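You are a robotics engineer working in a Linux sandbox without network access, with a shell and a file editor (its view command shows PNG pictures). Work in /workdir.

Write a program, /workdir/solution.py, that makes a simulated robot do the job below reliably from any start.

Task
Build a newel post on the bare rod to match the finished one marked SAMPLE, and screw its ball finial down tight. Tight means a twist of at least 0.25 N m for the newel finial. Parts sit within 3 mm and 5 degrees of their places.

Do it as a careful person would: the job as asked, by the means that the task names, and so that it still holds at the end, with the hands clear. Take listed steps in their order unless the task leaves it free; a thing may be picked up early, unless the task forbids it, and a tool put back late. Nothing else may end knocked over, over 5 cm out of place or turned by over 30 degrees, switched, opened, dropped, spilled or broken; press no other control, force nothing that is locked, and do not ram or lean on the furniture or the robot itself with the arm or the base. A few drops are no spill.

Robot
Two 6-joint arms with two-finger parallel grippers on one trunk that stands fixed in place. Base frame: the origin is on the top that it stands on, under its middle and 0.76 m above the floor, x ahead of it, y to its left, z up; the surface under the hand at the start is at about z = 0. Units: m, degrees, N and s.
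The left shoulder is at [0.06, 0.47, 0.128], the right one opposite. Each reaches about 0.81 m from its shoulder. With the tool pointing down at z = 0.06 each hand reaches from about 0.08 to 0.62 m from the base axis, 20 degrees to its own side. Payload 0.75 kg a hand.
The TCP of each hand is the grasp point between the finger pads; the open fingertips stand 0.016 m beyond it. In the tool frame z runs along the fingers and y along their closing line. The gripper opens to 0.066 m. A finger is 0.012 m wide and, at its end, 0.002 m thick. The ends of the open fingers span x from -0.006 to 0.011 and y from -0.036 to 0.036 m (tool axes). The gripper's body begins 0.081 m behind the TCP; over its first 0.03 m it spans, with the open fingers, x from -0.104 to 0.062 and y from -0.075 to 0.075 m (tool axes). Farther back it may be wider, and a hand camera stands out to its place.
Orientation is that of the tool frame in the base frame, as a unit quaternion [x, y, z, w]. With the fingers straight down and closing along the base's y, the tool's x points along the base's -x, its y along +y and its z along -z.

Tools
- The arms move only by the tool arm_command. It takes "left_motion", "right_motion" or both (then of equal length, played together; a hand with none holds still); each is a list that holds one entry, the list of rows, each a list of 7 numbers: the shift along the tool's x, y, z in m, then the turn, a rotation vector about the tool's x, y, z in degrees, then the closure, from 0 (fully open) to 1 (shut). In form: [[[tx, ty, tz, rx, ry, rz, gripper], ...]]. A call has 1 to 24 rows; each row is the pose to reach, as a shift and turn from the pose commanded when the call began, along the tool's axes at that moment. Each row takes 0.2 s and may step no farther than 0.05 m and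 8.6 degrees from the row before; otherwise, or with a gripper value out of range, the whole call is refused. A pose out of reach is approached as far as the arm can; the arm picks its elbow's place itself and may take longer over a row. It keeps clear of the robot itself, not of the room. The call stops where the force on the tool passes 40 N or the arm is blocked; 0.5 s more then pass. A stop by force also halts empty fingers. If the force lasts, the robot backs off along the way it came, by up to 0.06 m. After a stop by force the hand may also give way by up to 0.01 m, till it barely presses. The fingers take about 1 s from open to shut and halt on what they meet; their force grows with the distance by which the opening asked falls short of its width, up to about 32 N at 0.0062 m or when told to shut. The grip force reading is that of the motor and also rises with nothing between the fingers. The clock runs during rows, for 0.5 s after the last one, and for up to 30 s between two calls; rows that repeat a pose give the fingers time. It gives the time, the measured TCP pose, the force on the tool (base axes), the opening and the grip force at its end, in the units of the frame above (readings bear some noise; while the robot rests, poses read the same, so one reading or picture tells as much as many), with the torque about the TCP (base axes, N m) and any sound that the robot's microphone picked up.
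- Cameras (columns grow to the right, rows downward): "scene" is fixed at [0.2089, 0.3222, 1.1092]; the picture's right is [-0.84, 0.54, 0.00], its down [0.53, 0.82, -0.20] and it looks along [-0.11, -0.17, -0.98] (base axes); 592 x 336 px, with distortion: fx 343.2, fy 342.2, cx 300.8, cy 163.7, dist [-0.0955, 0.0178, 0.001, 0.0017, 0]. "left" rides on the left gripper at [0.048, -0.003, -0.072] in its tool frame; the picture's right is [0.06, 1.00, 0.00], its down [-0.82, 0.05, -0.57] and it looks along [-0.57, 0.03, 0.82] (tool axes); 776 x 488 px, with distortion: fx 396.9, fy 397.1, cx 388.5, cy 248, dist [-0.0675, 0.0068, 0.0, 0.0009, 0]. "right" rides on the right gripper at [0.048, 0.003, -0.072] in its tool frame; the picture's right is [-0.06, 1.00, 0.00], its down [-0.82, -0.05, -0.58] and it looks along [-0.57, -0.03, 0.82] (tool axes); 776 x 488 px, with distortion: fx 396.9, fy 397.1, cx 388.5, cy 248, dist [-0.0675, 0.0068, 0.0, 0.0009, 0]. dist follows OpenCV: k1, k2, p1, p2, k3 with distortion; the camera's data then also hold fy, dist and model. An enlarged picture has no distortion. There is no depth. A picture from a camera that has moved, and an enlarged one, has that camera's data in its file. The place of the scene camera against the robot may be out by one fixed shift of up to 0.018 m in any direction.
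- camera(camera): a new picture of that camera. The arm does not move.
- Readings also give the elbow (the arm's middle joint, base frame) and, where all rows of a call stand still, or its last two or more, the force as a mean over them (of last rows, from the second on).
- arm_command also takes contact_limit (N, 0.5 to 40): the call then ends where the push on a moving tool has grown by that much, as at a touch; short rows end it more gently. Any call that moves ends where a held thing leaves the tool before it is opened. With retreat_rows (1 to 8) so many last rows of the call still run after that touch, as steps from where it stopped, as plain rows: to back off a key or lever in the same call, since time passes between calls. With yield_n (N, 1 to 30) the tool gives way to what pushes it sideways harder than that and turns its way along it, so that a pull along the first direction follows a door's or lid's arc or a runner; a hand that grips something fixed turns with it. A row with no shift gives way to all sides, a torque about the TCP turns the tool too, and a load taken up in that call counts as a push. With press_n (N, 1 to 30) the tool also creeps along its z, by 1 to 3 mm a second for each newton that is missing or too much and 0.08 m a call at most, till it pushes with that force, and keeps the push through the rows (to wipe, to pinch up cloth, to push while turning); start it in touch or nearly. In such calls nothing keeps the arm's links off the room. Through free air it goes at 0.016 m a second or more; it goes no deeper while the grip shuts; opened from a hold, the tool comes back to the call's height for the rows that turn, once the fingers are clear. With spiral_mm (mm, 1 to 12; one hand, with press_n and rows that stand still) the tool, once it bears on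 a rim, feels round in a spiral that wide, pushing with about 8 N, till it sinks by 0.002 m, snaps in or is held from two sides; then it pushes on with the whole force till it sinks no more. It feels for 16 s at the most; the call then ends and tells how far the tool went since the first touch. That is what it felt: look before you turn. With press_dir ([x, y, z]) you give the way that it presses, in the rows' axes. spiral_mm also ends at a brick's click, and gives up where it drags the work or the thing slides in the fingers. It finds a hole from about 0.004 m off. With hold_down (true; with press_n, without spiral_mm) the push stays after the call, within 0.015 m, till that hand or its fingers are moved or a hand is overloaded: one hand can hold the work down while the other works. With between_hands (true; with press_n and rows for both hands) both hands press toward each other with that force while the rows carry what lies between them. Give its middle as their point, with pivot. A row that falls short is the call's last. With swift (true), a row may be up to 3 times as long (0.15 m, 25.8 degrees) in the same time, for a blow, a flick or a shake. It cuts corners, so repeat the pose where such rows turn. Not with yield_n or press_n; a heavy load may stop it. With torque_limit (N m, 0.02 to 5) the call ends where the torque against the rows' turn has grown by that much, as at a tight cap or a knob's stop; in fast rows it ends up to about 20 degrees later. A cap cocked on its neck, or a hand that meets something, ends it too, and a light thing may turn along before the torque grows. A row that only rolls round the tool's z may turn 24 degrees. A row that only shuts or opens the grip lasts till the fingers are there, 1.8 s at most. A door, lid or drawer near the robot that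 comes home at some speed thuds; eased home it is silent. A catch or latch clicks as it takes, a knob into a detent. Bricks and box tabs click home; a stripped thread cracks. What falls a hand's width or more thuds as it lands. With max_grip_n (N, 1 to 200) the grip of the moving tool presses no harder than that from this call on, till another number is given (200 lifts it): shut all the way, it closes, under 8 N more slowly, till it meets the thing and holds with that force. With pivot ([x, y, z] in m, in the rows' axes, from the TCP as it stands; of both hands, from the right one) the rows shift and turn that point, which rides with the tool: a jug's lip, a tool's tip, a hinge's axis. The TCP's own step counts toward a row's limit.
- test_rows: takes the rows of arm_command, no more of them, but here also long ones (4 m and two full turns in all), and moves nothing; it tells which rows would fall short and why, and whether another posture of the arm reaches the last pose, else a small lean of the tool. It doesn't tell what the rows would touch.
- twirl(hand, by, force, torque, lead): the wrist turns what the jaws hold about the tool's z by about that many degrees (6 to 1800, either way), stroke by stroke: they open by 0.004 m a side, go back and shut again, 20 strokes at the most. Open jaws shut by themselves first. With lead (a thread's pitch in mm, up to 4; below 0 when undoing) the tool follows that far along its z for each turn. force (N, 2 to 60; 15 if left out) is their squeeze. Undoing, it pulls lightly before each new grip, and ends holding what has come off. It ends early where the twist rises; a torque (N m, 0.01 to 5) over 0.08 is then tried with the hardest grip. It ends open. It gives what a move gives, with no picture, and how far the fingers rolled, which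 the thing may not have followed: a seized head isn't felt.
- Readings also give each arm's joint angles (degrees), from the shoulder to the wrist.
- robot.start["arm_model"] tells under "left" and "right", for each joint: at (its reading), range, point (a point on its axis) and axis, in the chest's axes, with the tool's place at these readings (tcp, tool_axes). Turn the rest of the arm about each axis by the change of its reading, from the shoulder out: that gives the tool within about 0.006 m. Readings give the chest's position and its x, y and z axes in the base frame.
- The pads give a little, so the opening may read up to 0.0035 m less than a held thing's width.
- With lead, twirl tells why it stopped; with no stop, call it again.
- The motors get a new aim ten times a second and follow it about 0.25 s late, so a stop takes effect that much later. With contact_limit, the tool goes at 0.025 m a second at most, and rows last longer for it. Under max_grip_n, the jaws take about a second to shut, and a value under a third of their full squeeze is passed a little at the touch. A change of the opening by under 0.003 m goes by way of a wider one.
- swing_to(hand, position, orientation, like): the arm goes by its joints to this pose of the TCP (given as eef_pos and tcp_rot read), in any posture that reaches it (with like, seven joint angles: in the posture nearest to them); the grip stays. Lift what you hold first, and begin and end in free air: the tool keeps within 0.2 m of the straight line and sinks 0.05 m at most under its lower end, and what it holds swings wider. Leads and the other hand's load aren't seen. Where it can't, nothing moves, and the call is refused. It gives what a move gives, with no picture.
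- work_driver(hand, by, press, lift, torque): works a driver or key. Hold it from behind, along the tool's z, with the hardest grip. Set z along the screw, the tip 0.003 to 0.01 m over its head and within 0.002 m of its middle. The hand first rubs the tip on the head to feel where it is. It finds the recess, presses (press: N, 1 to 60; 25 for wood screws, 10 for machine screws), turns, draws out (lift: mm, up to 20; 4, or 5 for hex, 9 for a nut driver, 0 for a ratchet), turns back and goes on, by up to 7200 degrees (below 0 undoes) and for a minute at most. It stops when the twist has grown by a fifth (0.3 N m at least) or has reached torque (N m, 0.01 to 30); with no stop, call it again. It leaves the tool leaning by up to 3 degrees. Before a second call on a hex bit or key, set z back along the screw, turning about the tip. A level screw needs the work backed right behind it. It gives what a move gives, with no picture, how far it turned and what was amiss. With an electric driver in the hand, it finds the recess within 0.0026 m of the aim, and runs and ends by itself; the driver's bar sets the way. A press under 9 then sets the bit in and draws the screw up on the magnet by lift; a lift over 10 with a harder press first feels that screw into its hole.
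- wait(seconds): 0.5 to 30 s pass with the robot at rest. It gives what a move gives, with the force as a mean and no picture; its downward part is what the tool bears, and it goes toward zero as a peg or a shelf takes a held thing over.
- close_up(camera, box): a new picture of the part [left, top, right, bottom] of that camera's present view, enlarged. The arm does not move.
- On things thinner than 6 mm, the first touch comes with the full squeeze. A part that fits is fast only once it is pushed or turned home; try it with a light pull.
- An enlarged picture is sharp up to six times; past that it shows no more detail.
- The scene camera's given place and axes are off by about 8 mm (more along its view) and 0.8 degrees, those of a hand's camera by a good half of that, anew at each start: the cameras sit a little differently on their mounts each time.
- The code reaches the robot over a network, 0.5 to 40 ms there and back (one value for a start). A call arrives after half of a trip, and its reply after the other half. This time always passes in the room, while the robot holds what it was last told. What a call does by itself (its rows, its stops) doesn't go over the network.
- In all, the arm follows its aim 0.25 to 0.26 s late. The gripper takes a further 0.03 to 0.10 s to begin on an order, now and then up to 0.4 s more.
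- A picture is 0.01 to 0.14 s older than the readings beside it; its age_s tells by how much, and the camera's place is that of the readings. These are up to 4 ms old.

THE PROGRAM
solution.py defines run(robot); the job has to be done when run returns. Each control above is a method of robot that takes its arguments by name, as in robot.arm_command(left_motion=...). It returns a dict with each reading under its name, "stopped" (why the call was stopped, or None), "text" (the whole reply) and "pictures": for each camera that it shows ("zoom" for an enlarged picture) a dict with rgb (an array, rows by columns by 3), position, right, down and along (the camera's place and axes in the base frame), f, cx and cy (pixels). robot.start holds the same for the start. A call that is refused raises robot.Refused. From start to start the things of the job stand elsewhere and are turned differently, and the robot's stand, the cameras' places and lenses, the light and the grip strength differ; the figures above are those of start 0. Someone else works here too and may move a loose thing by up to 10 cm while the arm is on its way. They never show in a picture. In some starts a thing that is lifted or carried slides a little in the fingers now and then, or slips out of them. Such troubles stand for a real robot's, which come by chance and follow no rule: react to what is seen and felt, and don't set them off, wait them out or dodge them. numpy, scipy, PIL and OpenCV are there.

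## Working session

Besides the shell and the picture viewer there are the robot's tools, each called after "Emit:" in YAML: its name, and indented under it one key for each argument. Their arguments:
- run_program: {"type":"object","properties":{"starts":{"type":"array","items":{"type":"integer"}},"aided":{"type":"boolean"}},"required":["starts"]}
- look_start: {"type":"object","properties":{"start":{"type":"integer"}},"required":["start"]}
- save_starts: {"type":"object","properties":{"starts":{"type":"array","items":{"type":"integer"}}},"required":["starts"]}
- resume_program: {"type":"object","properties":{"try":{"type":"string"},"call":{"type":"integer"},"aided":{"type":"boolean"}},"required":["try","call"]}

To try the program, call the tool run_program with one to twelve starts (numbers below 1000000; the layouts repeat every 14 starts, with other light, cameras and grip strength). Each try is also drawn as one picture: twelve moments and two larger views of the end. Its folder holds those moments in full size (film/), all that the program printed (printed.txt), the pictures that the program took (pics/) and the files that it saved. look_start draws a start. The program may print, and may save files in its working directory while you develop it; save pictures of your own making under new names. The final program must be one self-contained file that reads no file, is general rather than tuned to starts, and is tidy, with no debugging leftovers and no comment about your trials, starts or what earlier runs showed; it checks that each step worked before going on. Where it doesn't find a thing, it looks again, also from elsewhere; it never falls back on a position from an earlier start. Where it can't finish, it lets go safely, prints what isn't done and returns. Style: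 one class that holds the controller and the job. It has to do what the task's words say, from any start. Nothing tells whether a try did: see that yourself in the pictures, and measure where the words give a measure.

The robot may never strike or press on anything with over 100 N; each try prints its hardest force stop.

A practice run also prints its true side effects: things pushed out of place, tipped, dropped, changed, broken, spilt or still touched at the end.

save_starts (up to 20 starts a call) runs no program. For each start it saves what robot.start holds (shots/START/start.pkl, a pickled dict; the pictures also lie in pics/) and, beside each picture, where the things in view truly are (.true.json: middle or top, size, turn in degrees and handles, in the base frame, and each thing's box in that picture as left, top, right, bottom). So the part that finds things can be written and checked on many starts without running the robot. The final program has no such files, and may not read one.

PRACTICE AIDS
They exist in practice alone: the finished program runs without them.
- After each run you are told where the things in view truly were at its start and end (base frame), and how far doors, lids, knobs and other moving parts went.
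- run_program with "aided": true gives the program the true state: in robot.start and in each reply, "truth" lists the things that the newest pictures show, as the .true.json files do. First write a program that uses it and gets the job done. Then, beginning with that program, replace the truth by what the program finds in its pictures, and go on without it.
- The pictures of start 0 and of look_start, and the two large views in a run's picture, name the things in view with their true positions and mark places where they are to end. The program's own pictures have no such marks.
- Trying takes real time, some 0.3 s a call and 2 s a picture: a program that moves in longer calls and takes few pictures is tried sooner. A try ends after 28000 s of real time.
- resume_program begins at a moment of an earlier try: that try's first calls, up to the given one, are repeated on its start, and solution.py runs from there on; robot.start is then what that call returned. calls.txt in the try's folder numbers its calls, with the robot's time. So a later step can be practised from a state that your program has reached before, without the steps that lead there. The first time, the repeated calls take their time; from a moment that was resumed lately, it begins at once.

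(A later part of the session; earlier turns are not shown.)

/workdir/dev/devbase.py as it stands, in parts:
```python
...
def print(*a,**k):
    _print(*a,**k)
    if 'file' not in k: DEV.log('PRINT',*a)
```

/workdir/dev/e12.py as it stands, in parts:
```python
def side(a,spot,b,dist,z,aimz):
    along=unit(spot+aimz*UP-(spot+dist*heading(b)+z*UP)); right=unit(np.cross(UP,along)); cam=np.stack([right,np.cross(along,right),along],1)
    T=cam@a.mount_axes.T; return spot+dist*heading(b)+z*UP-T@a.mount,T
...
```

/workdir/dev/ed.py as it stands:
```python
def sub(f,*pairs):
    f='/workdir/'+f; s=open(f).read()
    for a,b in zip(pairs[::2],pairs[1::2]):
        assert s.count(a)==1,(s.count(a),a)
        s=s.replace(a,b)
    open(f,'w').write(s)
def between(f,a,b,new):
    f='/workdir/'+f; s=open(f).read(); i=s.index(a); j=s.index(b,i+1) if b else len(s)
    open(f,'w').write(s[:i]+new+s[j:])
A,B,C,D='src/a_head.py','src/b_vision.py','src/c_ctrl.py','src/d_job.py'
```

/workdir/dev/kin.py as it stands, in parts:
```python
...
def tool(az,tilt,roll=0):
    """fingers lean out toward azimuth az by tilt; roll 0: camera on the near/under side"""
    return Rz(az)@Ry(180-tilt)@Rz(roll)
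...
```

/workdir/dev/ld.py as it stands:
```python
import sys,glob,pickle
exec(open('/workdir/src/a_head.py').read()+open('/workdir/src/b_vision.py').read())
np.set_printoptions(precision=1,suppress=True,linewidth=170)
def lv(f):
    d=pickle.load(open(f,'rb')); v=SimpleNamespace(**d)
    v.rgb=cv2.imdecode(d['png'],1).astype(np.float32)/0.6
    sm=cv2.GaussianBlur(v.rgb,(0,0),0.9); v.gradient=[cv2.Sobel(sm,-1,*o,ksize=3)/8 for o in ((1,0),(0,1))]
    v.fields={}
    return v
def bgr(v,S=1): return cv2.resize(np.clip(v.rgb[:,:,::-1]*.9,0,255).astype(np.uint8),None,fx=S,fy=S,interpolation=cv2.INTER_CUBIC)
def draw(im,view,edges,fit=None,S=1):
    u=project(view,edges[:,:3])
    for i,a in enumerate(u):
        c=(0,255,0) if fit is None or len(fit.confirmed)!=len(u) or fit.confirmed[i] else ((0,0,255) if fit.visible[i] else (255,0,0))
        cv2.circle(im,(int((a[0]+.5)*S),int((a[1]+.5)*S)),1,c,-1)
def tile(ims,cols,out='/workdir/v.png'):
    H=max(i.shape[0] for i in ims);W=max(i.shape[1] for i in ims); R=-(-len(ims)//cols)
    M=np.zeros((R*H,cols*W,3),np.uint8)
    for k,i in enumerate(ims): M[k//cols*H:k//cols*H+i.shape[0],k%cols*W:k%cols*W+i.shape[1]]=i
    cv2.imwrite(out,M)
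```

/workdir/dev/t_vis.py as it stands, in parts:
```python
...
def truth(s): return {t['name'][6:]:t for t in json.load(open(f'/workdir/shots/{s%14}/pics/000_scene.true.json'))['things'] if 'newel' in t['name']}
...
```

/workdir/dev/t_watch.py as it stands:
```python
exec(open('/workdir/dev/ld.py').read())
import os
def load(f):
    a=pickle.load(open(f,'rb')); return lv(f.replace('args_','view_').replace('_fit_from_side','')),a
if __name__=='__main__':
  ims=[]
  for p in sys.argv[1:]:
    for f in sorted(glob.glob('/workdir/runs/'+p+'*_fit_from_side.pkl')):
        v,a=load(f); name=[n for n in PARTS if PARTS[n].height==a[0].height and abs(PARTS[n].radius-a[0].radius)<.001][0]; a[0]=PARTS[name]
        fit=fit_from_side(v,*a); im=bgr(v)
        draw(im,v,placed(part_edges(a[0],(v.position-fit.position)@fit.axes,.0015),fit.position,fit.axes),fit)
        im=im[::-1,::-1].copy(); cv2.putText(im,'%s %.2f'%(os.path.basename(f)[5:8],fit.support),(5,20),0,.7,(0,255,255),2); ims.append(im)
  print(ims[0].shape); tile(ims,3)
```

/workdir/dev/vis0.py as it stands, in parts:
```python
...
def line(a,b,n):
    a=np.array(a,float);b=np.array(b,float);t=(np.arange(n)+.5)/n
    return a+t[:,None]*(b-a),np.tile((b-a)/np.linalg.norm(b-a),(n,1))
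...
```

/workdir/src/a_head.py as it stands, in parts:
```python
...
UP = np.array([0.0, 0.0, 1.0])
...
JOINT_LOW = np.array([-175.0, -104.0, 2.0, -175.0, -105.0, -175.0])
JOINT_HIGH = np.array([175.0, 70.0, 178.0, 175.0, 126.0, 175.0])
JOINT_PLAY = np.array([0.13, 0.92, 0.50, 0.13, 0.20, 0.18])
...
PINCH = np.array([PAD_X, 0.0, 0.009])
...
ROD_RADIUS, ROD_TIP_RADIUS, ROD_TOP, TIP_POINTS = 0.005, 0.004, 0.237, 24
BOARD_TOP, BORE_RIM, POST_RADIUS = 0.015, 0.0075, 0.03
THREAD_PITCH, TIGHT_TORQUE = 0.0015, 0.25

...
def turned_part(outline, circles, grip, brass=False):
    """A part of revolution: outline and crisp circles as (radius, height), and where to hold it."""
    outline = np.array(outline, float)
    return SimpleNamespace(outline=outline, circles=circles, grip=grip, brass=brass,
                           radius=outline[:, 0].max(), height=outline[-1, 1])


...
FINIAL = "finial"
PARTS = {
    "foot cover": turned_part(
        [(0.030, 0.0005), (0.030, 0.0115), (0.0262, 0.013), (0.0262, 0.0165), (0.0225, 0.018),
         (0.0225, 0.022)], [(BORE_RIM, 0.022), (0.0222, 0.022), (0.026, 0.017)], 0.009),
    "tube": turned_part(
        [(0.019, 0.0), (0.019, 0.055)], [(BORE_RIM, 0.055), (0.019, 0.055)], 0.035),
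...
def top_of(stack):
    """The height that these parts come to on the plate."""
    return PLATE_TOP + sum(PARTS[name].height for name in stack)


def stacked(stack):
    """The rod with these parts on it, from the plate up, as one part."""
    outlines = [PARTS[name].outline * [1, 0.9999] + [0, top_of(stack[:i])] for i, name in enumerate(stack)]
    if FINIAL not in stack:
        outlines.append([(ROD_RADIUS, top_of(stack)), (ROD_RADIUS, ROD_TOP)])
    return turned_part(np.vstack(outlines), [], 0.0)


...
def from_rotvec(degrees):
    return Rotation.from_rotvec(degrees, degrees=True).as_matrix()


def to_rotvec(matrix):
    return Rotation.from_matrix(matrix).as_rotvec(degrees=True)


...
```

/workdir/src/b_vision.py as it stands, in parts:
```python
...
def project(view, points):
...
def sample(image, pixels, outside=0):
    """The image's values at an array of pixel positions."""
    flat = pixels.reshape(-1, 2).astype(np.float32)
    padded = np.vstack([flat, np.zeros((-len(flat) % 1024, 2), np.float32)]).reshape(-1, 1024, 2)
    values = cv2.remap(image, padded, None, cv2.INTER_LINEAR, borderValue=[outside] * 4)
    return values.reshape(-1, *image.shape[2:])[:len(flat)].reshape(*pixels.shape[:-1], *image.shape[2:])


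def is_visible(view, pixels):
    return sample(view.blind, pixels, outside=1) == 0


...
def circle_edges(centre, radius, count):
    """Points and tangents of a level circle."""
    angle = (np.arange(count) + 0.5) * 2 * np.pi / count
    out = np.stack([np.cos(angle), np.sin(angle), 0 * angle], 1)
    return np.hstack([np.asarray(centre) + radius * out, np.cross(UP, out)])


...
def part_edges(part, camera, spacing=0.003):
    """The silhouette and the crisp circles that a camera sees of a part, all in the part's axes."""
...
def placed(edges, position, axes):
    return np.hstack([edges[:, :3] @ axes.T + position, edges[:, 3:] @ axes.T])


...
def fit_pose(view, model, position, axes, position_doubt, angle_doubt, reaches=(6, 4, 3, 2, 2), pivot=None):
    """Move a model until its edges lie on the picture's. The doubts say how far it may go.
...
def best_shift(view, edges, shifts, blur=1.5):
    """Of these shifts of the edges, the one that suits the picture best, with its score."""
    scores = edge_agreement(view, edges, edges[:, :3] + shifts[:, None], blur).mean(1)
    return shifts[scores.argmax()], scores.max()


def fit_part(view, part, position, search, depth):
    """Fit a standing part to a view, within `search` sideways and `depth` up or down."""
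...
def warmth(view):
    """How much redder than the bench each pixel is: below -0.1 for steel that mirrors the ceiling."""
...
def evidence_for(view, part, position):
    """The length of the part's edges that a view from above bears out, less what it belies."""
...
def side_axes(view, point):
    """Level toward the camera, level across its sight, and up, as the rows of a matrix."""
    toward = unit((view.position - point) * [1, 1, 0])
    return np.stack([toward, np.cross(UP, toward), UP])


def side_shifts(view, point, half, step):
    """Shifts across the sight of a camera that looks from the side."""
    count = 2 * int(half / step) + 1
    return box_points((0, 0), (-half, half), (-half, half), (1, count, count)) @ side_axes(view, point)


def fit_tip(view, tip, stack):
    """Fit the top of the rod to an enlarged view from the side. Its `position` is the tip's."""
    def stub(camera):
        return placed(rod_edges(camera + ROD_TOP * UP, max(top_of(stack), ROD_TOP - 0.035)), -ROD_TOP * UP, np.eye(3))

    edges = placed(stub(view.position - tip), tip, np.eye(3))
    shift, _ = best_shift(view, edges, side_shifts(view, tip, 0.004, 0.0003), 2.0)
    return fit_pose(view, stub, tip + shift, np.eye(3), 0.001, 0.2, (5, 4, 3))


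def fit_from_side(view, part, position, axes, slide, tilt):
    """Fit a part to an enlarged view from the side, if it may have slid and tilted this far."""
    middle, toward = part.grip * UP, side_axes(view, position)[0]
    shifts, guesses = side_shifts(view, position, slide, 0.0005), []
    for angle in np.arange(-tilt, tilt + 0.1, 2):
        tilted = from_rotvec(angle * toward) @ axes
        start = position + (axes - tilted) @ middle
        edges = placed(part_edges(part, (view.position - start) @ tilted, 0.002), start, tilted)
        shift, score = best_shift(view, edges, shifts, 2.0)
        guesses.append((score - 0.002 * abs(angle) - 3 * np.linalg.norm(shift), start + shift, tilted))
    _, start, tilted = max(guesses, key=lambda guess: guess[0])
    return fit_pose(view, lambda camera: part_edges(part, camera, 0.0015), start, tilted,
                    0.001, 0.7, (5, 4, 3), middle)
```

View /workdir/runs/020_start1/film.png

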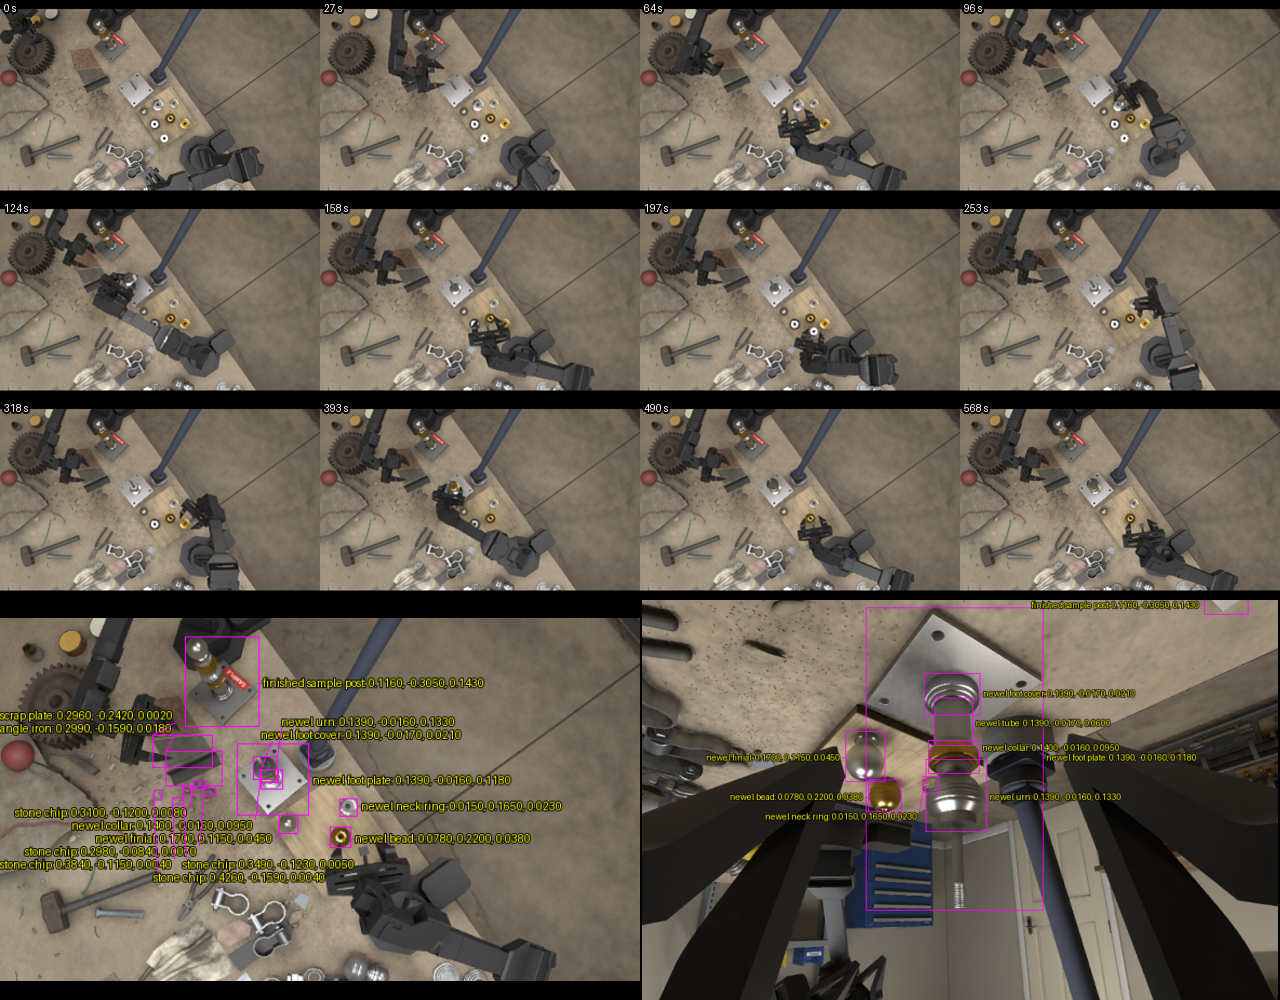

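```bash
cd /workdir && python3 - <<'E'
exec(open('dev/ed.py').read())
between(A,'    "foot cover": turned_part(','    "bead": turned_part(','''    "foot cover": turned_part(
        [(0.030, 0.0003), (0.030, 0.0140), (0.0263, 0.0144), (0.0263, 0.0181), (0.0225, 0.0185),
         (0.0225, 0.022)], [(BORE_RIM, 0.022), (0.0222, 0.022), (0.026, 0.0182)], 0.009),
    "tube": turned_part(
        [(0.019, 0.0), (0.019, 0.055)], [(BORE_RIM, 0.055), (0.019, 0.055)], 0.035),
    "collar": turned_part(
        [(0.0255, 0.0003), (0.0255, 0.0128), (0.0217, 0.0132), (0.0217, 0.016)],
        [(BORE_RIM, 0.016), (0.0214, 0.016)], 0.009, brass=True),
    "urn": turned_part(
        [(0.018, 0.0), (0.0172, 0.005), (0.0142, 0.011), (0.021, 0.0183), (0.0275, 0.029), (0.0288, 0.036),
         (0.0288, 0.040), (0.0257, 0.0465), (0.018, 0.053), (0.018, 0.060)],
        [(BORE_RIM, 0.060), (0.018, 0.060)], 0.037),
''')
between(A,'    "neck ring": turned_part(','    FINIAL: turned_part(','''    "neck ring": turned_part(
        [(0.022, 0.0003), (0.022, 0.0128), (0.0187, 0.0132), (0.0187, 0.016)],
        [(BORE_RIM, 0.016), (0.0184, 0.016)], 0.009),
''')
E
cat > /tmp/a.py <<'E'
exec(open('/workdir/dev/ld.py').read())
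import os
from multiprocessing import Pool
cv2.setNumThreads(1)
def one(f):
    v=lv(f); p=v.tool[0]+v.tool[1]@PINCH
    name=min((n for n in PARTS if n in v.truth and v.truth[n]['centre'][2]<.07),key=lambda n:np.linalg.norm(np.array(v.truth[n]['centre'][:2])-p[:2]))
    z=v.truth[name]['foot_top_z'][0]; part=PARTS[name]
    a=fit_part(v,part,np.array([*p[:2],z]),.02,.003)
    sight=a.position+part.height*UP-v.position
    b=fit_part(v,part,a.position+(0-a.position[2])*sight/sight[2],.004,.003)
    c=fit_part(v,part,a.position+(.03-a.position[2])*sight/sight[2],.004,.003)
    ring=sample(warmth(v),project(v,circle_edges(a.position,part.radius+.012,40)[:,:3])); vis=is_visible(v,project(v,circle_edges(a.position,part.radius+.012,40)[:,:3]))
    return '%s %-10s h%3.0f board z%5.1f %.2f ev %.3f | bench z%5.1f %.2f ev %.3f | high %.2f ring %.2f'%(f[14:-9],name,1e3*(v.position[2]-z),a.position[2]*1e3,a.support,evidence_for(v,part,a.position),b.position[2]*1e3,b.support,evidence_for(v,part,b.position),c.support,np.median(ring[vis]))
C=[f for pat in sys.argv[1:] for f in sorted(glob.glob('/workdir/runs/%s/view_*_pick.pkl'%pat))]
print(*Pool(2).map(one,C[::2]),sep='\n')
E
python3 /tmp/a.py '020*' | cut -c10-
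```

```text
1/view_033 foot cover h205 board z 11.2 0.76 ev 0.189 | bench z  3.3 0.84 ev 0.228 | high 0.59 ring 0.07
1/view_037 foot cover h122 board z 14.9 0.63 ev 0.133 | bench z  3.8 0.60 ev 0.126 | high 0.39 ring 0.02
1/view_042 foot cover h105 board z 15.5 0.66 ev 0.111 | bench z  1.2 0.45 ev 0.083 | high 0.37 ring 0.00
1/view_089 tube       h166 board z 18.9 0.31 ev -0.000 | bench z  3.1 0.26 ev -0.000 | high 0.40 ring 0.04
1/view_111 tube       h167 board z 13.0 0.90 ev 0.122 | bench z  1.1 0.48 ev 0.024 | high 0.42 ring 0.01
1/view_115 tube       h125 board z 14.1 0.84 ev 0.126 | bench z  4.8 0.29 ev 0.000 | high 0.26 ring -0.00
1/view_152 collar     h203 board z 10.4 0.91 ev 0.000 | bench z -3.8 0.80 ev 0.000 | high 0.50 ring 0.05
1/view_156 collar     h111 board z 14.2 0.94 ev 0.000 | bench z  3.0 0.76 ev 0.000 | high 0.42 ring 0.00
1/view_172 collar     h146 board z 11.6 0.81 ev 0.085 | bench z  0.6 0.83 ev 0.060 | high 0.50 ring 0.02
1/view_188 collar     h195 board z 10.6 0.89 ev 0.132 | bench z  1.3 0.79 ev 0.118 | high 0.50 ring 0.02
1/view_192 collar     h111 board z 13.9 0.92 ev 0.121 | bench z  3.4 0.66 ev 0.065 | high 0.34 ring 0.00
1/view_208 collar     h145 board z 14.0 0.76 ev 0.107 | bench z  0.5 0.80 ev 0.071 | high 0.48 ring 0.01
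1/view_212 collar     h104 board z 14.3 0.95 ev 0.065 | bench z  3.6 0.65 ev 0.000 | high 0.34 ring 0.00
1/view_251 urn        h225 board z 13.4 1.00 ev 0.164 | bench z  4.1 0.53 ev 0.057 | high 0.39 ring 0.08
1/view_255 urn        h148 board z 15.5 0.79 ev 0.152 | bench z  0.8 0.31 ev -0.019 | high 0.41 ring 0.01
1/view_261 urn        h126 board z 15.8 0.78 ev 0.074 | bench z  2.4 0.28 ev -0.047 | high 0.38 ring -0.01
1/view_296 bead       h159 board z 16.6 1.00 ev 0.132 | bench z  4.0 0.54 ev 0.032 | high 0.42 ring 0.03
1/view_310 bead       h158 board z 16.7 1.00 ev 0.127 | bench z -2.5 0.55 ev 0.021 | high 0.46 ring 0.03
1/view_324 bead       h154 board z 16.6 0.99 ev 0.114 | bench z -3.4 0.54 ev 0.020 | high 0.44 ring 0.03
2/view_035 foot cover h201 board z  9.9 0.89 ev 0.195 | bench z -1.3 0.81 ev 0.189 | high 0.61 ring 0.06
2/view_039 foot cover h122 board z 14.0 0.70 ev 0.167 | bench z  1.8 0.53 ev 0.123 | high 0.38 ring 0.01
2/view_044 foot cover h105 board z 15.2 0.66 ev 0.137 | bench z -2.4 0.51 ev 0.095 | high 0.34 ring 0.01
2/view_087 tube       h168 board z 12.0 0.97 ev 0.092 | bench z  2.1 0.55 ev 0.035 | high 0.46 ring 0.03
2/view_091 tube       h125 board z 13.3 0.77 ev 0.081 | bench z -1.9 0.39 ev -0.022 | high 0.26 ring -0.06
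2/view_112 tube       h225 board z 10.6 0.95 ev 0.157 | bench z  9.5 0.95 ev 0.164 | high 0.63 ring 0.05
2/view_116 tube       h144 board z 12.8 0.96 ev 0.088 | bench z  3.2 0.48 ev 0.024 | high 0.27 ring 0.00
2/view_122 tube       h124 board z 13.6 0.77 ev 0.124 | bench z -3.1 0.42 ev -0.023 | high 0.30 ring -0.01
2/view_159 collar     h142 board z 14.6 0.28 ev -0.000 | bench z -2.1 0.28 ev -0.000 | high 0.36 ring 0.01
2/view_189 collar     h142 board z 11.4 0.80 ev 0.071 | bench z  0.9 0.73 ev 0.054 | high 0.51 ring 0.03
2/view_193 collar     h103 board z 14.2 0.87 ev 0.000 | bench z  3.9 0.68 ev 0.000 | high 0.33 ring 0.03
2/view_258 collar     h208 board z  8.9 0.88 ev 0.000 | bench z -1.2 0.75 ev 0.000 | high 0.55 ring 0.04
2/view_262 collar     h109 board z 14.2 0.93 ev 0.000 | bench z  3.1 0.71 ev 0.000 | high 0.42 ring 0.02
2/view_278 collar     h144 board z 11.6 0.75 ev 0.128 | bench z -0.4 0.67 ev 0.109 | high 0.49 ring 0.03
2/view_282 collar     h104 board z 14.3 0.79 ev 0.165 | bench z  3.6 0.55 ev 0.075 | high 0.33 ring 0.02
2/view_322 urn        h229 board z 13.0 1.00 ev 0.179 | bench z  7.5 0.50 ev 0.070 | high 0.34 ring 0.08
2/view_326 urn        h149 board z 15.5 0.89 ev 0.182 | bench z  1.4 0.33 ev -0.003 | high 0.39 ring 0.01
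2/view_331 urn        h130 board z 15.8 0.89 ev 0.162 | bench z  0.7 0.31 ev -0.024 | high 0.38 ring 0.00
2/view_368 bead       h158 board z 16.7 0.99 ev 0.104 | bench z -4.6 0.53 ev 0.025 | high 0.42 ring 0.02
2/view_382 bead       h160 board z 16.7 0.98 ev 0.102 | bench z  2.4 0.52 ev 0.032 | high 0.48 ring 0.02
2/view_396 bead       h158 board z 16.8 0.97 ev 0.113 | bench z  3.8 0.54 ev 0.033 | high 0.50 ring 0.03
2/view_410 bead       h158 board z 15.0 0.24 ev -0.036 | bench z -2.5 0.26 ev -0.040 | high 0.25 ring 0.02
```

```bash
cd /workdir && ls runs/020_start2/args_*fit_from_side* | wc -l; python3 dev/t_watch.py '020_start2/args_04' '020_start2/args_05' '020_start2/args_19' '020_start2/args_20' '020_start2/args_33'; ls runs/020_start2/args_*fit_from_side* | cut -c22-25 | tr '\n' ' '
```

```text
32
(487, 776, 3)
050_ 052_ 057_ 073_ 076_ 127_ 129_ 135_ 147_ 164_ 167_ 170_ 202_ 204_ 208_ 211_ 216_ 219_ 224_ 227_ 233_ 236_ 239_ 291_ 293_ 299_ 313_ 336_ 338_ 344_ 354_ 357_ 
```

View /workdir/v.png

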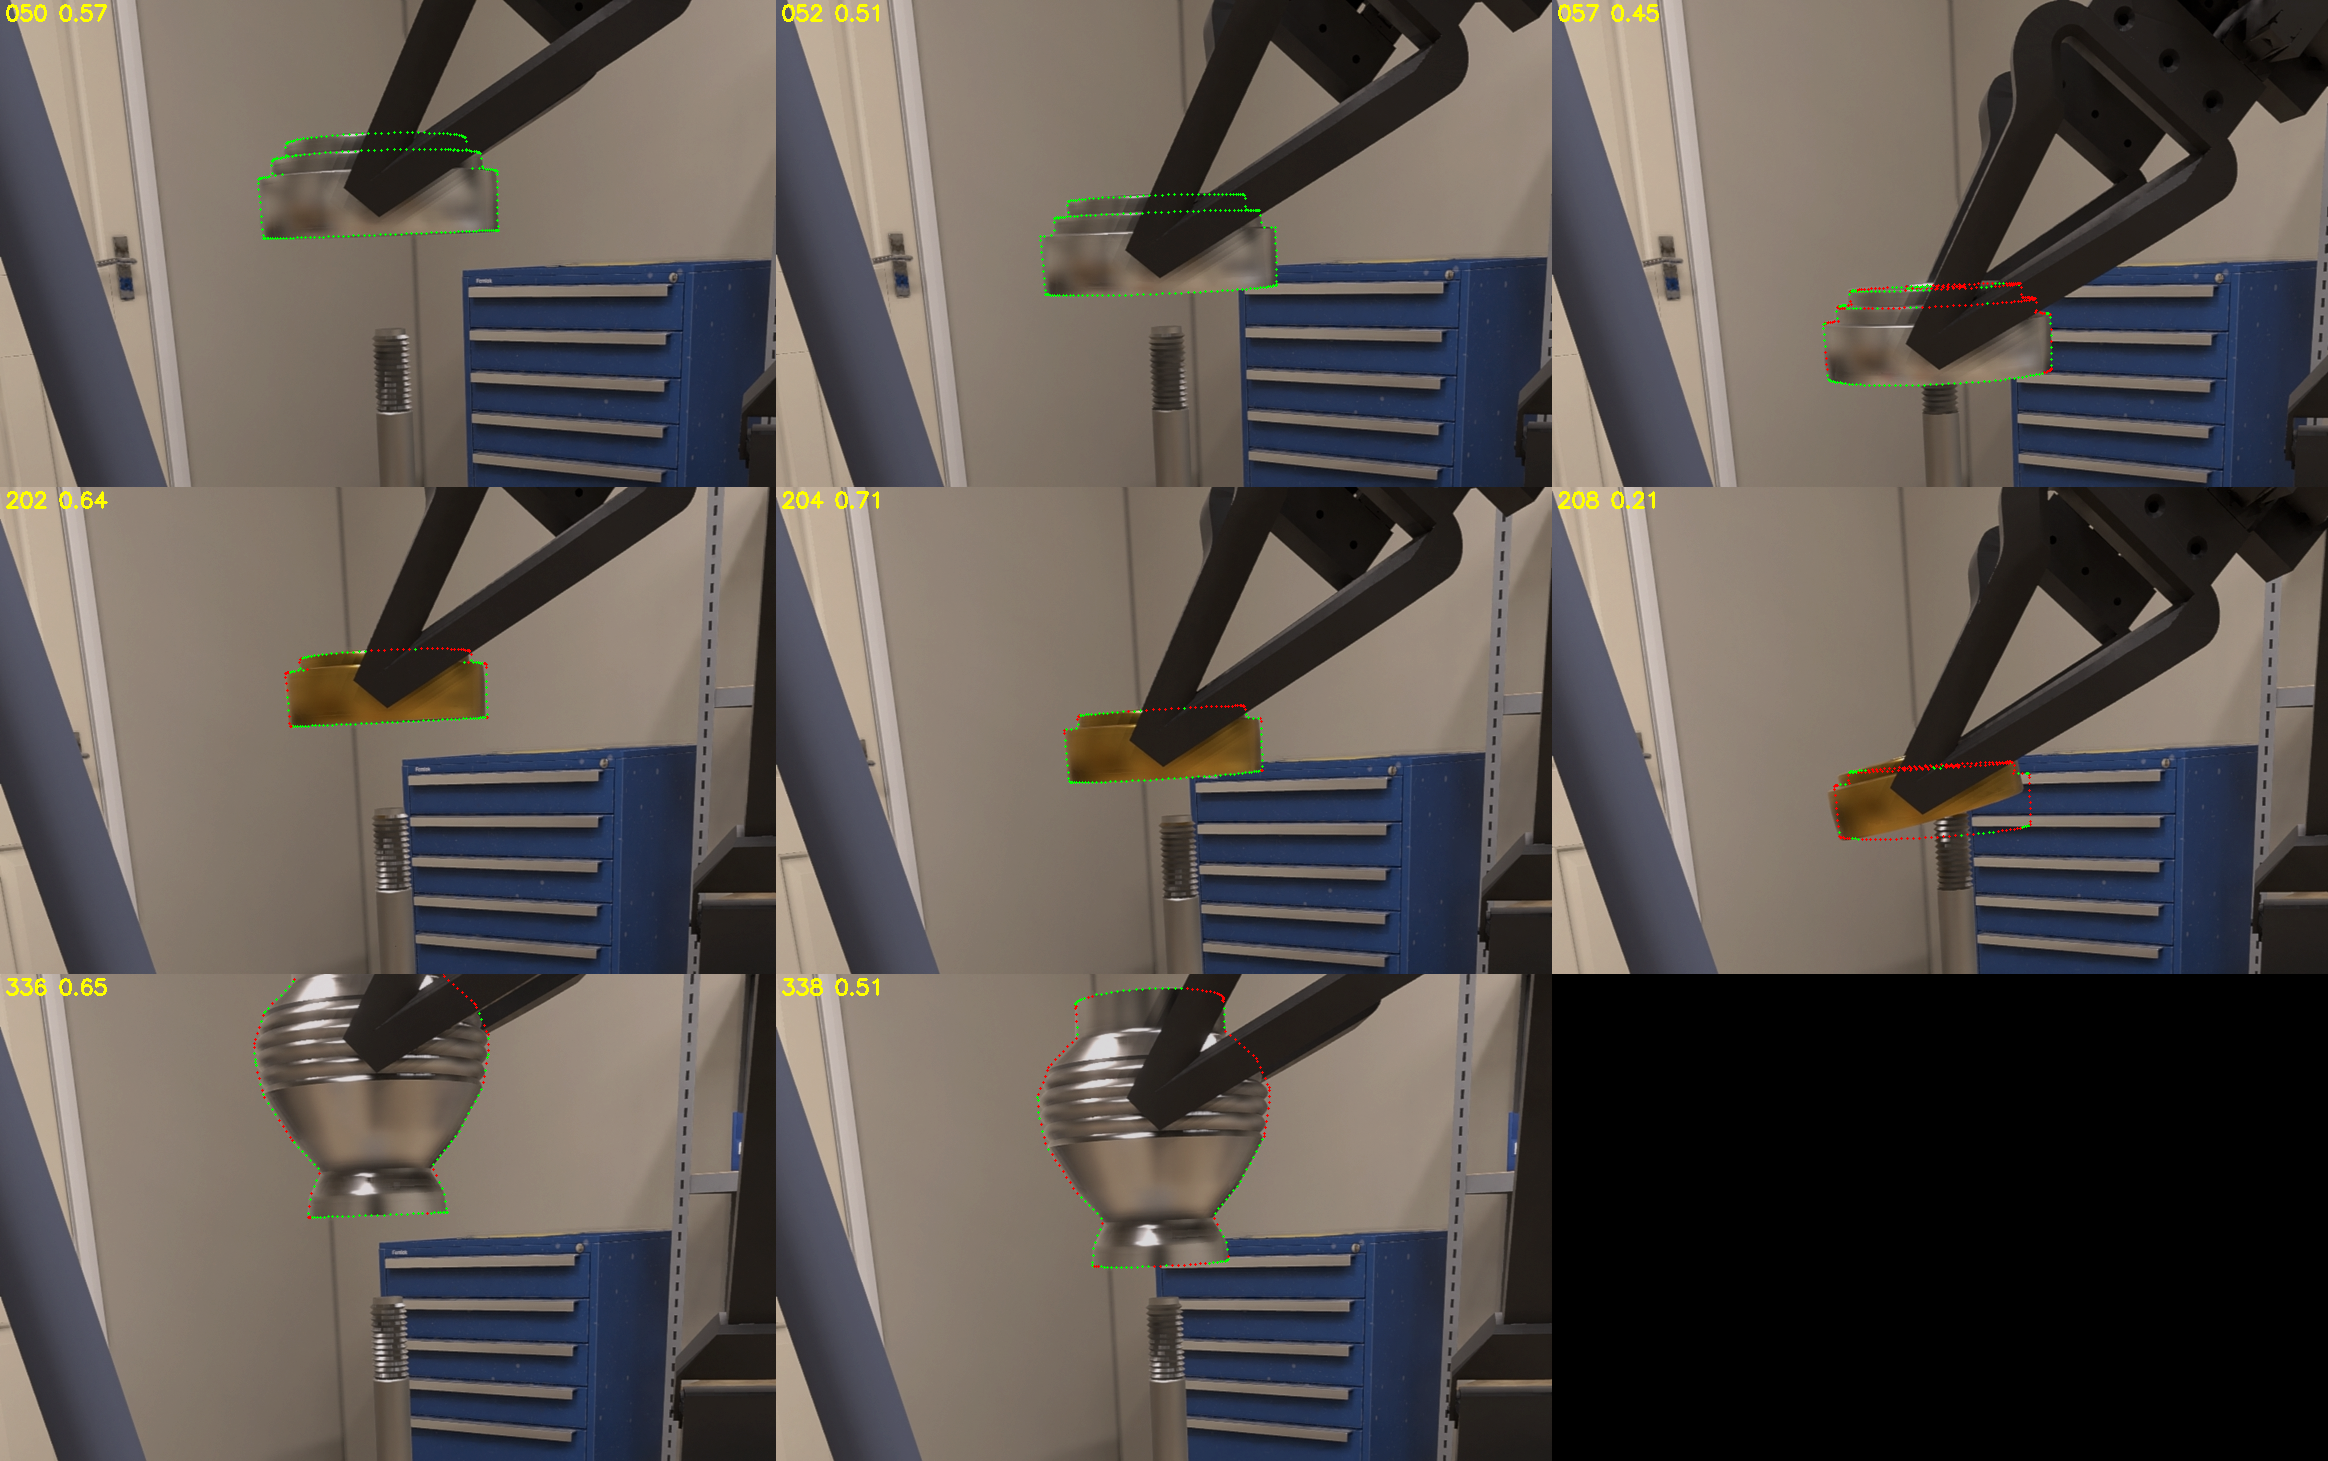

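```bash
cd /workdir && cat > /tmp/b.py <<'E'
exec(open('/workdir/dev/ld.py').read())
ims=[]
for f in ['020_start2/args_050','020_start2/args_204','020_start2/args_336','020_start1/args_04','020_start1/args_26','017_start1/args_0']:
    g=sorted(glob.glob('/workdir/runs/'+f+'*_fit_tip.pkl'))
    if not g: continue
    a=pickle.load(open(g[0],'rb')); v=lv(g[0].replace('args_','view_').replace('_fit_tip',''))
    tip=a[0]; ax=side_axes(v,tip); S=10000
    u,z=np.meshgrid(np.arange(-140,141)/S,np.arange(80,-450,-1)/S)
    P=tip+u[...,None]*ax[1]+z[...,None]*UP
    im=np.clip(sample(v.rgb,project(v,P))[:,:,::-1]*1.1,0,255).astype(np.uint8).copy()
    for zz in range(0,-45,-5): cv2.line(im,(0,80-zz*10),(25,80-zz*10),(0,255,255),1)
    for uu in (-5,0,5): cv2.line(im,(140+uu*10,0),(140+uu*10,30),(0,255,255),1); cv2.line(im,(140+uu*10,500),(140+uu*10,530),(0,255,255),1)
    ims.append(im); print(v.position-tip)
tile(ims,6)
E
python3 /tmp/b.py
```

```text
[ 0.2 -0.2  0. ]
[ 0.2 -0.2  0. ]
[ 0.2 -0.2  0. ]
[ 0.1 -0.3  0. ]
[ 0.2 -0.2  0. ]
```

View /workdir/v.png

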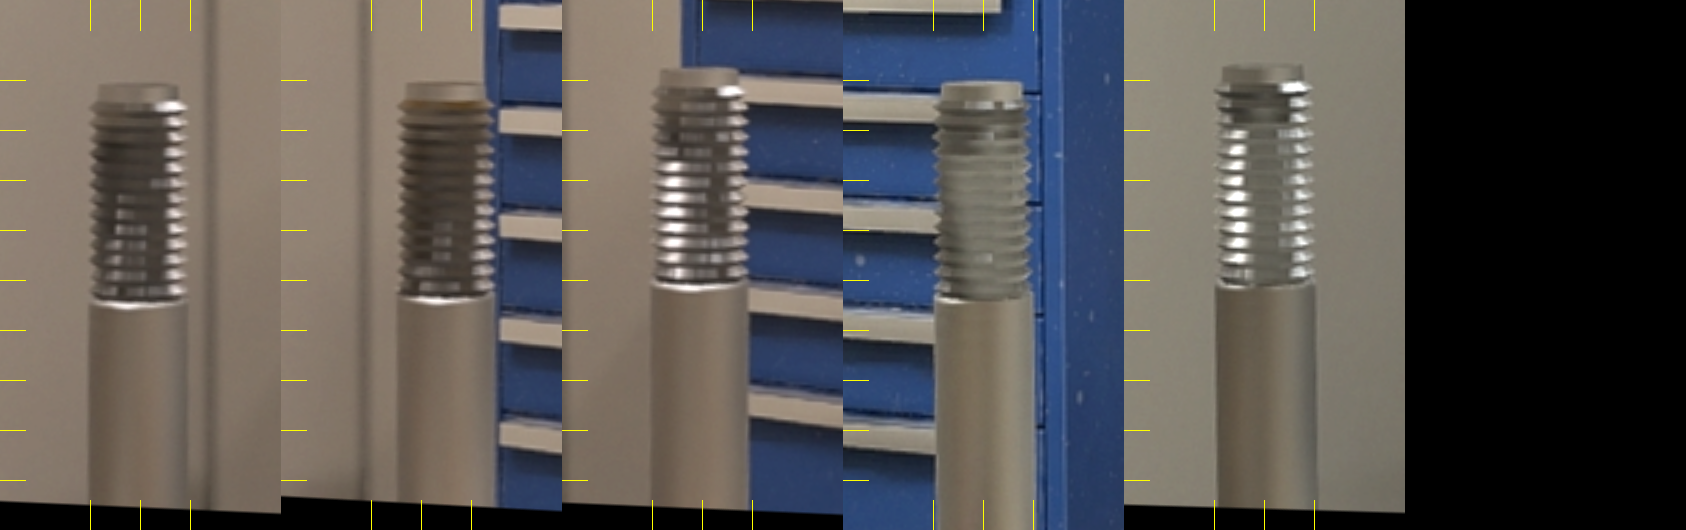

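```bash
cd /workdir && python3 - <<'E'
exec(open('dev/ed.py').read())
sub(A,'THREAD_PITCH, TIGHT_TORQUE = 0.0015, 0.25','THREAD_PITCH, THREAD_START, TIGHT_TORQUE = 0.0015, 0.2153, 0.25',
 'JOINT_HIGH = np.array([175.0, 70.0, 178.0,','JOINT_HIGH = np.array([175.0, 70.0, 178.0,')
between(B,'def fit_tip(','def fit_from_side(','''def fit_tip(view, tip, stack):
    """Fit the top of the post to an enlarged view from the side. Its `position` is the tip's."""
    shoulder = max(THREAD_START, top_of(stack))
    thread = [(0.0045, shoulder + 0.0001), (0.0045, ROD_TOP - 0.002), (ROD_TIP_RADIUS, ROD_TOP - 0.0018),
              (ROD_TIP_RADIUS, ROD_TOP)]
    post = turned_part(np.vstack([stacked(stack).outline[:-1], [(ROD_RADIUS, shoulder)], thread]),
                       [(ROD_RADIUS, THREAD_START), (ROD_TIP_RADIUS, ROD_TOP)], 0.0)

    def top(camera):
        edges = part_edges(post, camera + ROD_TOP * UP, 0.001)
        return placed(edges[edges[:, 2] > ROD_TOP - 0.042], -ROD_TOP * UP, np.eye(3))

    shift, _ = best_shift(view, placed(top(view.position - tip), tip, np.eye(3)), side_shifts(view, tip, 0.005, 0.0003))
    return fit_pose(view, top, tip + shift, np.eye(3), 0.0005, 0.2, (4, 3))


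''')
E
cat > dev/t_tip.py <<'E'
exec(open('/workdir/dev/ld.py').read())
last=None; ims=[]
for p in sys.argv[1:]:
  for f in sorted(glob.glob('/workdir/runs/'+p+'*_fit_tip.pkl')):
    a=pickle.load(open(f,'rb')); v=lv(f.replace('args_','view_').replace('_fit_tip',''))
    if last is None or np.linalg.norm(last[0]-v.position)>.001: last=(v.position,a[0]); print('\n',f[14:33],len(a[1]),end=': ')
    fit=fit_tip(v,last[1],a[1]); print((side_axes(v,last[1])@(fit.position-last[1]))[1:]*1000,'%.2f'%fit.support,end=' ')
E
python3 dev/t_tip.py '020_start*/args_' '019*/args_' '018*/args_'
```

```text
 020_start1/args_048 0: [-0. -0.] 0.80 [-0.  -0.2] 0.74 [-0.1 -0.3] 0.80 
 020_start1/args_123 1: [-0.1  1. ] 0.73 [-0.1  1. ] 0.77 
 020_start1/args_222 2: [-0.1  0.2] 0.75 [-0.1  0.2] 0.76 
 020_start1/args_266 3: [-0.   1.5] 0.64 [0.  1.7] 0.72 
 020_start2/args_050 0: [-0.1 -0.4] 0.76 [-0.2 -0.1] 0.74 
 020_start2/args_127 1: [-0.2  1.5] 0.75 [-0.2  1.4] 0.80 
 020_start2/args_202 2: [-0.1  1.8] 0.80 [-0.   1.8] 0.79 [-0.2  1.6] 0.83 [-0.2  1.6] 0.78 [-0.1  1.6] 0.80 [-0.1  1.7] 0.82 
 020_start2/args_291 2: [-0.1  1.5] 0.82 [-0.1  1.6] 0.79 
 020_start2/args_336 3: [-0.2  1.2] 0.75 [-0.2  1.2] 0.78 
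```

```bash
cd /workdir && cat > dev/t_side2.py <<'E'
exec(open('/workdir/dev/ld.py').read())
import os
from multiprocessing import Pool
cv2.setNumThreads(1)
def one(f):
    a=pickle.load(open(f,'rb')); v=lv(f.replace('args_','view_').replace('_fit_from_side',''))
    name=[n for n in PARTS if PARTS[n].height==a[0].height and abs(PARTS[n].radius-a[0].radius)<.001][0]; part=PARTS[name]
    ref=fit_from_side(v,part,a[1],a[2],.008,16); rng=np.random.default_rng(0); ax=side_axes(v,a[1]); E=[]
    for k in range(5):
        d=np.r_[0,rng.uniform(-.008,.008,2)]@ax; R=from_rotvec(ax[0]*rng.uniform(-8,8))@ref.axes
        g=fit_from_side(v,part,ref.position+d+(ref.axes-R)@(part.grip*UP),R,.012,14)
        E.append([np.linalg.norm((ax@(g.position-ref.position))[1:])*1000,abs(to_rotvec(g.axes@ref.axes.T)@ax[0]),g.support])
    E=np.array(E)
    return '%s %-10s %s ref %s %.1f sup %.2f | err max %.1f %.1f° sup %.2f..%.2f'%(f[14:33],name,'held' if 'held' in f else 'seat',(ax@(ref.position-a[1]))[1:]*1000,to_rotvec(ref.axes@a[2].T)@ax[0],ref.support,E[:,0].max(),E[:,1].max(),E[:,2].min(),E[:,2].max())
F=[f for p in sys.argv[1:] for f in sorted(glob.glob('/workdir/runs/'+p+'*_fit_from_side.pkl')) if 'held' in f]
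print(*Pool(2).map(one,F),sep='\n')
E
time python3 dev/t_side2.py '020_start*/args_'
```

```text
020_start1/args_048 foot cover held ref [-1.5 -1.6] 0.9 sup 0.65 | err max 18.9 1.0° sup 0.44..0.64
020_start1/args_050 foot cover held ref [3.1 5.9] 0.7 sup 0.61 | err max 0.0 0.0° sup 0.60..0.62
020_start1/args_056 foot cover held ref [2.5 2.2] -0.2 sup 0.54 | err max 20.1 3.2° sup 0.39..0.54
020_start1/args_059 foot cover held ref [2.8 0.5] 0.2 sup 0.66 | err max 1.4 0.0° sup 0.48..0.66
020_start1/args_062 foot cover held ref [ 0.7 -0.3] 0.0 sup 0.38 | err max 18.8 3.2° sup 0.28..0.54
020_start1/args_123 tube       held ref [-0.7  1.7] -0.2 sup 0.93 | err max 0.0 0.0° sup 0.93..0.95
020_start1/args_125 tube       held ref [ 0.4 -0.3] 0.2 sup 0.79 | err max 0.0 0.0° sup 0.79..0.80
020_start1/args_130 tube       held ref [-0.1 -0.2] -0.0 sup 0.81 | err max 0.0 0.0° sup 0.81..0.81
020_start1/args_222 collar     held ref [-2.3 -1.3] -0.7 sup 0.76 | err max 0.1 0.1° sup 0.77..0.78
020_start1/args_224 collar     held ref [ 0.3 -0.3] 0.1 sup 0.73 | err max 0.0 0.0° sup 0.74..0.77
020_start1/args_228 collar     held ref [0.4 0.3] 0.1 sup 0.44 | err max 0.6 0.2° sup 0.47..0.51
020_start1/args_266 urn        held ref [-0.9  0.1] 0.2 sup 0.74 | err max 0.1 0.1° sup 0.75..0.76
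020_start1/args_268 urn        held ref [-0.8 -0.3] 0.1 sup 0.60 | err max 0.1 0.2° sup 0.59..0.65
020_start1/args_272 urn        held ref [ 0.3 -0.4] 0.2 sup 0.59 | err max 0.5 0.2° sup 0.57..0.63
020_start2/args_050 foot cover held ref [-0.4 -0.1] -0.2 sup 0.57 | err max 0.3 0.0° sup 0.48..0.57
020_start2/args_052 foot cover held ref [-1.3 -0.5] -0.2 sup 0.51 | err max 0.0 0.0° sup 0.49..0.53
020_start2/args_057 foot cover held ref [ 0.4 -1.1] 0.3 sup 0.45 | err max 0.3 0.4° sup 0.46..0.47
020_start2/args_127 tube       held ref [-0.4  3.8] -0.4 sup 0.88 | err max 0.1 0.1° sup 0.86..0.88
020_start2/args_129 tube       held ref [0.4 0.8] 0.1 sup 0.68 | err max 0.1 0.1° sup 0.69..0.71
020_start2/args_135 tube       held ref [ 0.6 -0.3] -0.1 sup 0.70 | err max 0.4 0.2° sup 0.69..0.76
020_start2/args_202 collar     held ref [2.5 0.7] -0.5 sup 0.64 | err max 0.2 0.0° sup 0.69..0.70
020_start2/args_204 collar     held ref [-0.4  2. ] 0.3 sup 0.71 | err max 0.1 0.0° sup 0.74..0.75
020_start2/args_208 collar     held ref [4.3 2.2] 13.5 sup 0.46 | err max 2.5 0.7° sup 0.55..0.69
020_start2/args_211 collar     held ref [ 2.3 -0.4] 13.7 sup 0.65 | err max 0.3 0.2° sup 0.64..0.65
020_start2/args_216 collar     held ref [ 2.2 -0.3] 13.4 sup 0.61 | err max 0.3 0.3° sup 0.52..0.67
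020_start2/args_219 collar     held ref [1.9 1.5] 13.5 sup 0.70 | err max 0.2 0.2° sup 0.72..0.73
020_start2/args_224 collar     held ref [2.2 1.7] 13.5 sup 0.67 | err max 0.2 0.1° sup 0.71..0.72
020_start2/args_227 collar     held ref [ 2.  -0.1] 13.7 sup 0.63 | err max 0.3 0.1° sup 0.60..0.64
020_start2/args_233 collar     held ref [3.7 0.1] 13.7 sup 0.58 | err max 2.1 0.4° sup 0.65..0.68
020_start2/args_236 collar     held ref [2.1 1.6] 13.6 sup 0.67 | err max 0.2 0.1° sup 0.68..0.73
020_start2/args_239 collar     held ref [2.  1.4] 13.4 sup 0.66 | err max 0.3 0.2° sup 0.67..0.70
020_start2/args_291 collar     held ref [0.2 0.7] -0.4 sup 0.67 | err max 0.1 0.0° sup 0.70..0.73
020_start2/args_293 collar     held ref [ 0.4 -0.2] 0.0 sup 0.65 | err max 19.6 0.8° sup 0.56..0.71
020_start2/args_299 collar     held ref [ 0.3 -0.3] 0.3 sup 0.46 | err max 0.2 0.1° sup 0.49..0.52
020_start2/args_336 urn        held ref [-0.5  1.1] -0.4 sup 0.65 | err max 0.1 0.1° sup 0.64..0.68
020_start2/args_338 urn        held ref [0.3 0.8] -0.1 sup 0.51 | err max 0.3 0.3° sup 0.49..0.52
020_start2/args_344 urn        held ref [ 0.3 -0.3] -0.3 sup 0.56 | err max 0.1 0.2° sup 0.56..0.57
real	1m1.734s
user	1m42.426s
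sys	0m18.267s
```

```bash
cd /workdir && grep -h "out of reach" runs/020_start1/dev.log | head -2 | cut -c100-600; cat dev/e11.py dev/e12.py; grep -h -i "twirl\|torque" runs/017_start1/dev.log | cut -c1-500 | head; tail -25 runs/017_start1/dev.log | cut -c1-220
```

```text
 left hand out of reach, approached as far as the arm can: row 2 (row 2: the arm would meet the robot's body; short by 0.005 m and 0.0 degrees) | stops so far: 3, the hardest at 42 N
eft hand out of reach, approached as far as the arm can: row 1 (row 1: the arm would meet the robot's body; short by 0.005 m and 1.0 degrees) | stops so far: 3, the hardest at 42 N
def calib(d,a,azs):
    V=[]
    for az,(lean,back,z) in zip(azs,((40,.04,.33),(45,.03,.29),(25,.03,.28))):
        d.show(); c=np.array([*d.tr['foot plate']['centre'][:2],0])
        d.swing(a,*hover(c,z,az,lean,back)); V.append(d.look(a))
        d.log('plate',d.sight_plate(a,V[-1],c,0.12),a.offsets,a.mount_twist,a.plate and (a.plate.position-c)*1000)
    d.calibrate_mount(a,V); d.calibrate_joints(a); d.sight_plate(a,d.look(a),c,0.03)
    return c
def run(robot):
    d=Dev(robot); L,R=d.arms
    d.move(R,d.pose(R)[0]*[1,1,0]+.36*UP,step=.04); homeR=d.pose(R); homeL=d.pose(L)
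    calib(d,R,(110,160,135)); d.swing(R,*homeR)
    c=calib(d,L,(-105,-150,-125)); tip=L.tip
    name=FINIAL; d.show(name)
    d.loose={n:np.array([*d.tr[n]['centre'][:2],d.tr[n]['foot_top_z'][0]]) for n in PARTS}
    T=leaning_tool(-125,25); d.plan_grip=lambda *a:T
    d.pick(L,name,None); foot=d.held_pose(L)[0]; az=-125
    d.move(L,*d.carrying_pose(L,np.array([*foot[:2],.265]),az),.02)
    d.move(L,*d.carrying_pose(L,tip+.028*UP,az),.02)
    if not d.still_holds(L): print('lost'); return
    d.log('slide',d.see_held(L)*1000,L.held.position*1000)
    for h,st in ((.015,.005),(.006,.003)):
        d.move(L,*d.carrying_pose(L,tip+h*UP,az),st)
    d.show(name,'foot plate')
    for h in (-.004,-.008):
        d.move(L,*d.carrying_pose(L,tip+h*UP,az),.002,free=False); d.log('depth',(d.held_pose(L)[0]-tip)*1000); d.show(name,'foot plate')
    d.set_jaws(L,.066); L.held=None; d.show(name,'foot plate'); d.log(d.tr[name])
    p,A=d.pose(L); d.move(L,p-.06*A[:,2],A,.01); d.show(FINIAL); d.look(L); d.swing(L,*homeL); d.show(name,'foot plate')
    if d.tr[name]['centre'][2]<.2: print('fell'); return
    foot=R.tip-.003*UP; T=leaning_tool(-110,0)
    d.swing(R,foot+.075*UP,T)
    for h in (.03,0.015,0,0):
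        d.move(R,foot+(.0358+h)*UP-T@[PAD_X,0,.006],T,.008)
        f=fit_part(d.look(R),PARTS[name],foot,.004,.002)
    d.log(d.joints(R))
    for k in range(4):
        r=d.call('twirl',hand='right',by=720,force=20,torque=.3,lead=1.5); d.log(r['text']); d.show(name,'foot plate')
        if r['stopped']: break
    d.forget_command(R); p,A=d.pose(R); d.move(R,p+.05*UP,A)
def side(a,spot,b,dist,z,aimz):
    along=unit(spot+aimz*UP-(spot+dist*heading(b)+z*UP)); right=unit(np.cross(UP,along)); cam=np.stack([right,np.cross(along,right),along],1)
    T=cam@a.mount_axes.T; return spot+dist*heading(b)+z*UP-T@a.mount,T
def run(robot):
    d=Dev(robot); L,R=d.arms
    d.move(R,d.pose(R)[0]*[1,1,0]+.36*UP,step=.04)
    S=np.array([.121,-.325,0])
    for b,z in ((25,.2),(40,.16)):
        d.swing(R,*side(R,S,b,.3,z,.135)); v=d.look(R)
        for k,(y0,y1) in enumerate(((20,200),(150,330),(280,460))):
            r=d.call('close_up',camera='right',box=[268,y0,508,y1]); d.keep(make_view(r['pictures']['zoom']),'zoom',raw=make_view(d.call('camera',camera='right')['pictures']['right']).axes)
61 twirl r t 83.3 p [153.9 -19.2 315.5] az 141 lean 0.1 F [-3.1, -13.5, -10.9] w 66.1 0.0 {'by': 720, 'force': 20, 'torque': 0.3, 'lead': 1.5} stopped: the force on the tool changed by as much as was asked; the commanded pose is now the measured one | fingers rolled: 140.0 | strokes: 2
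60 [ 78.   24.5  46.2   4.2 111.5   7.8]
61 twirl r t 83.3 p [153.9 -19.2 315.5] az 141 lean 0.1 F [-3.1, -13.5, -10.9] w 66.1 0.0 {'by': 720, 'force': 20, 'torque': 0.3, 'lead': 1.5} stopped: the force on the tool changed by as much as was asked; the commanded
61 t: 83.3
left_eef_pos: [0.2556, 0.398, 0.3008]
left_tcp_rot: [0.021, 0.999, -0.024, 0.003]
left_contact_force: [-1.8, 0.0, -2.6]
left_moment: [0.02, -0.18, 0.04]
left_gripper_width: 0.0662
left_finger_force: 0.0
left_joint angles: [17.7, -27.3, 0.0, 102.2, 2.7, 104.1, 15.9]
left_elbow: [-0.0221, 0.4951, 0.4205]
right_eef_pos: [0.1409, -0.0241, 0.3151]
right_tcp_rot: [0.315, 0.948, -0.023, -0.026]
right_contact_force: [-3.1, -13.5, -10.9]
right_moment: [0.34, -0.06, 0.0]
right_gripper_width: 0.0661
right_finger_force: 0.0
right_joint angles: [78.3, 32.3, 0.0, 24.4, 4.1, 125.5, 117.3]
right_elbow: [0.1031, -0.2638, 0.351]
chest position: [0.0001, -0.0001, 0.128]
chest axes: [[1.0, 0.0, 0.0], [0.0, 1.0, 0.0], [0.0, 0.0, 1.0]]
stopped: the force on the tool changed by as much as was asked; the commanded pose is now the measured one
fingers rolled: 140.0
strokes: 2
62 TRUTH ('finial', [0.139, -0.016, 0.264], 0, -98.0) ('foot plate', [0.139, -0.016, 0.118], 0, -84.0)
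```

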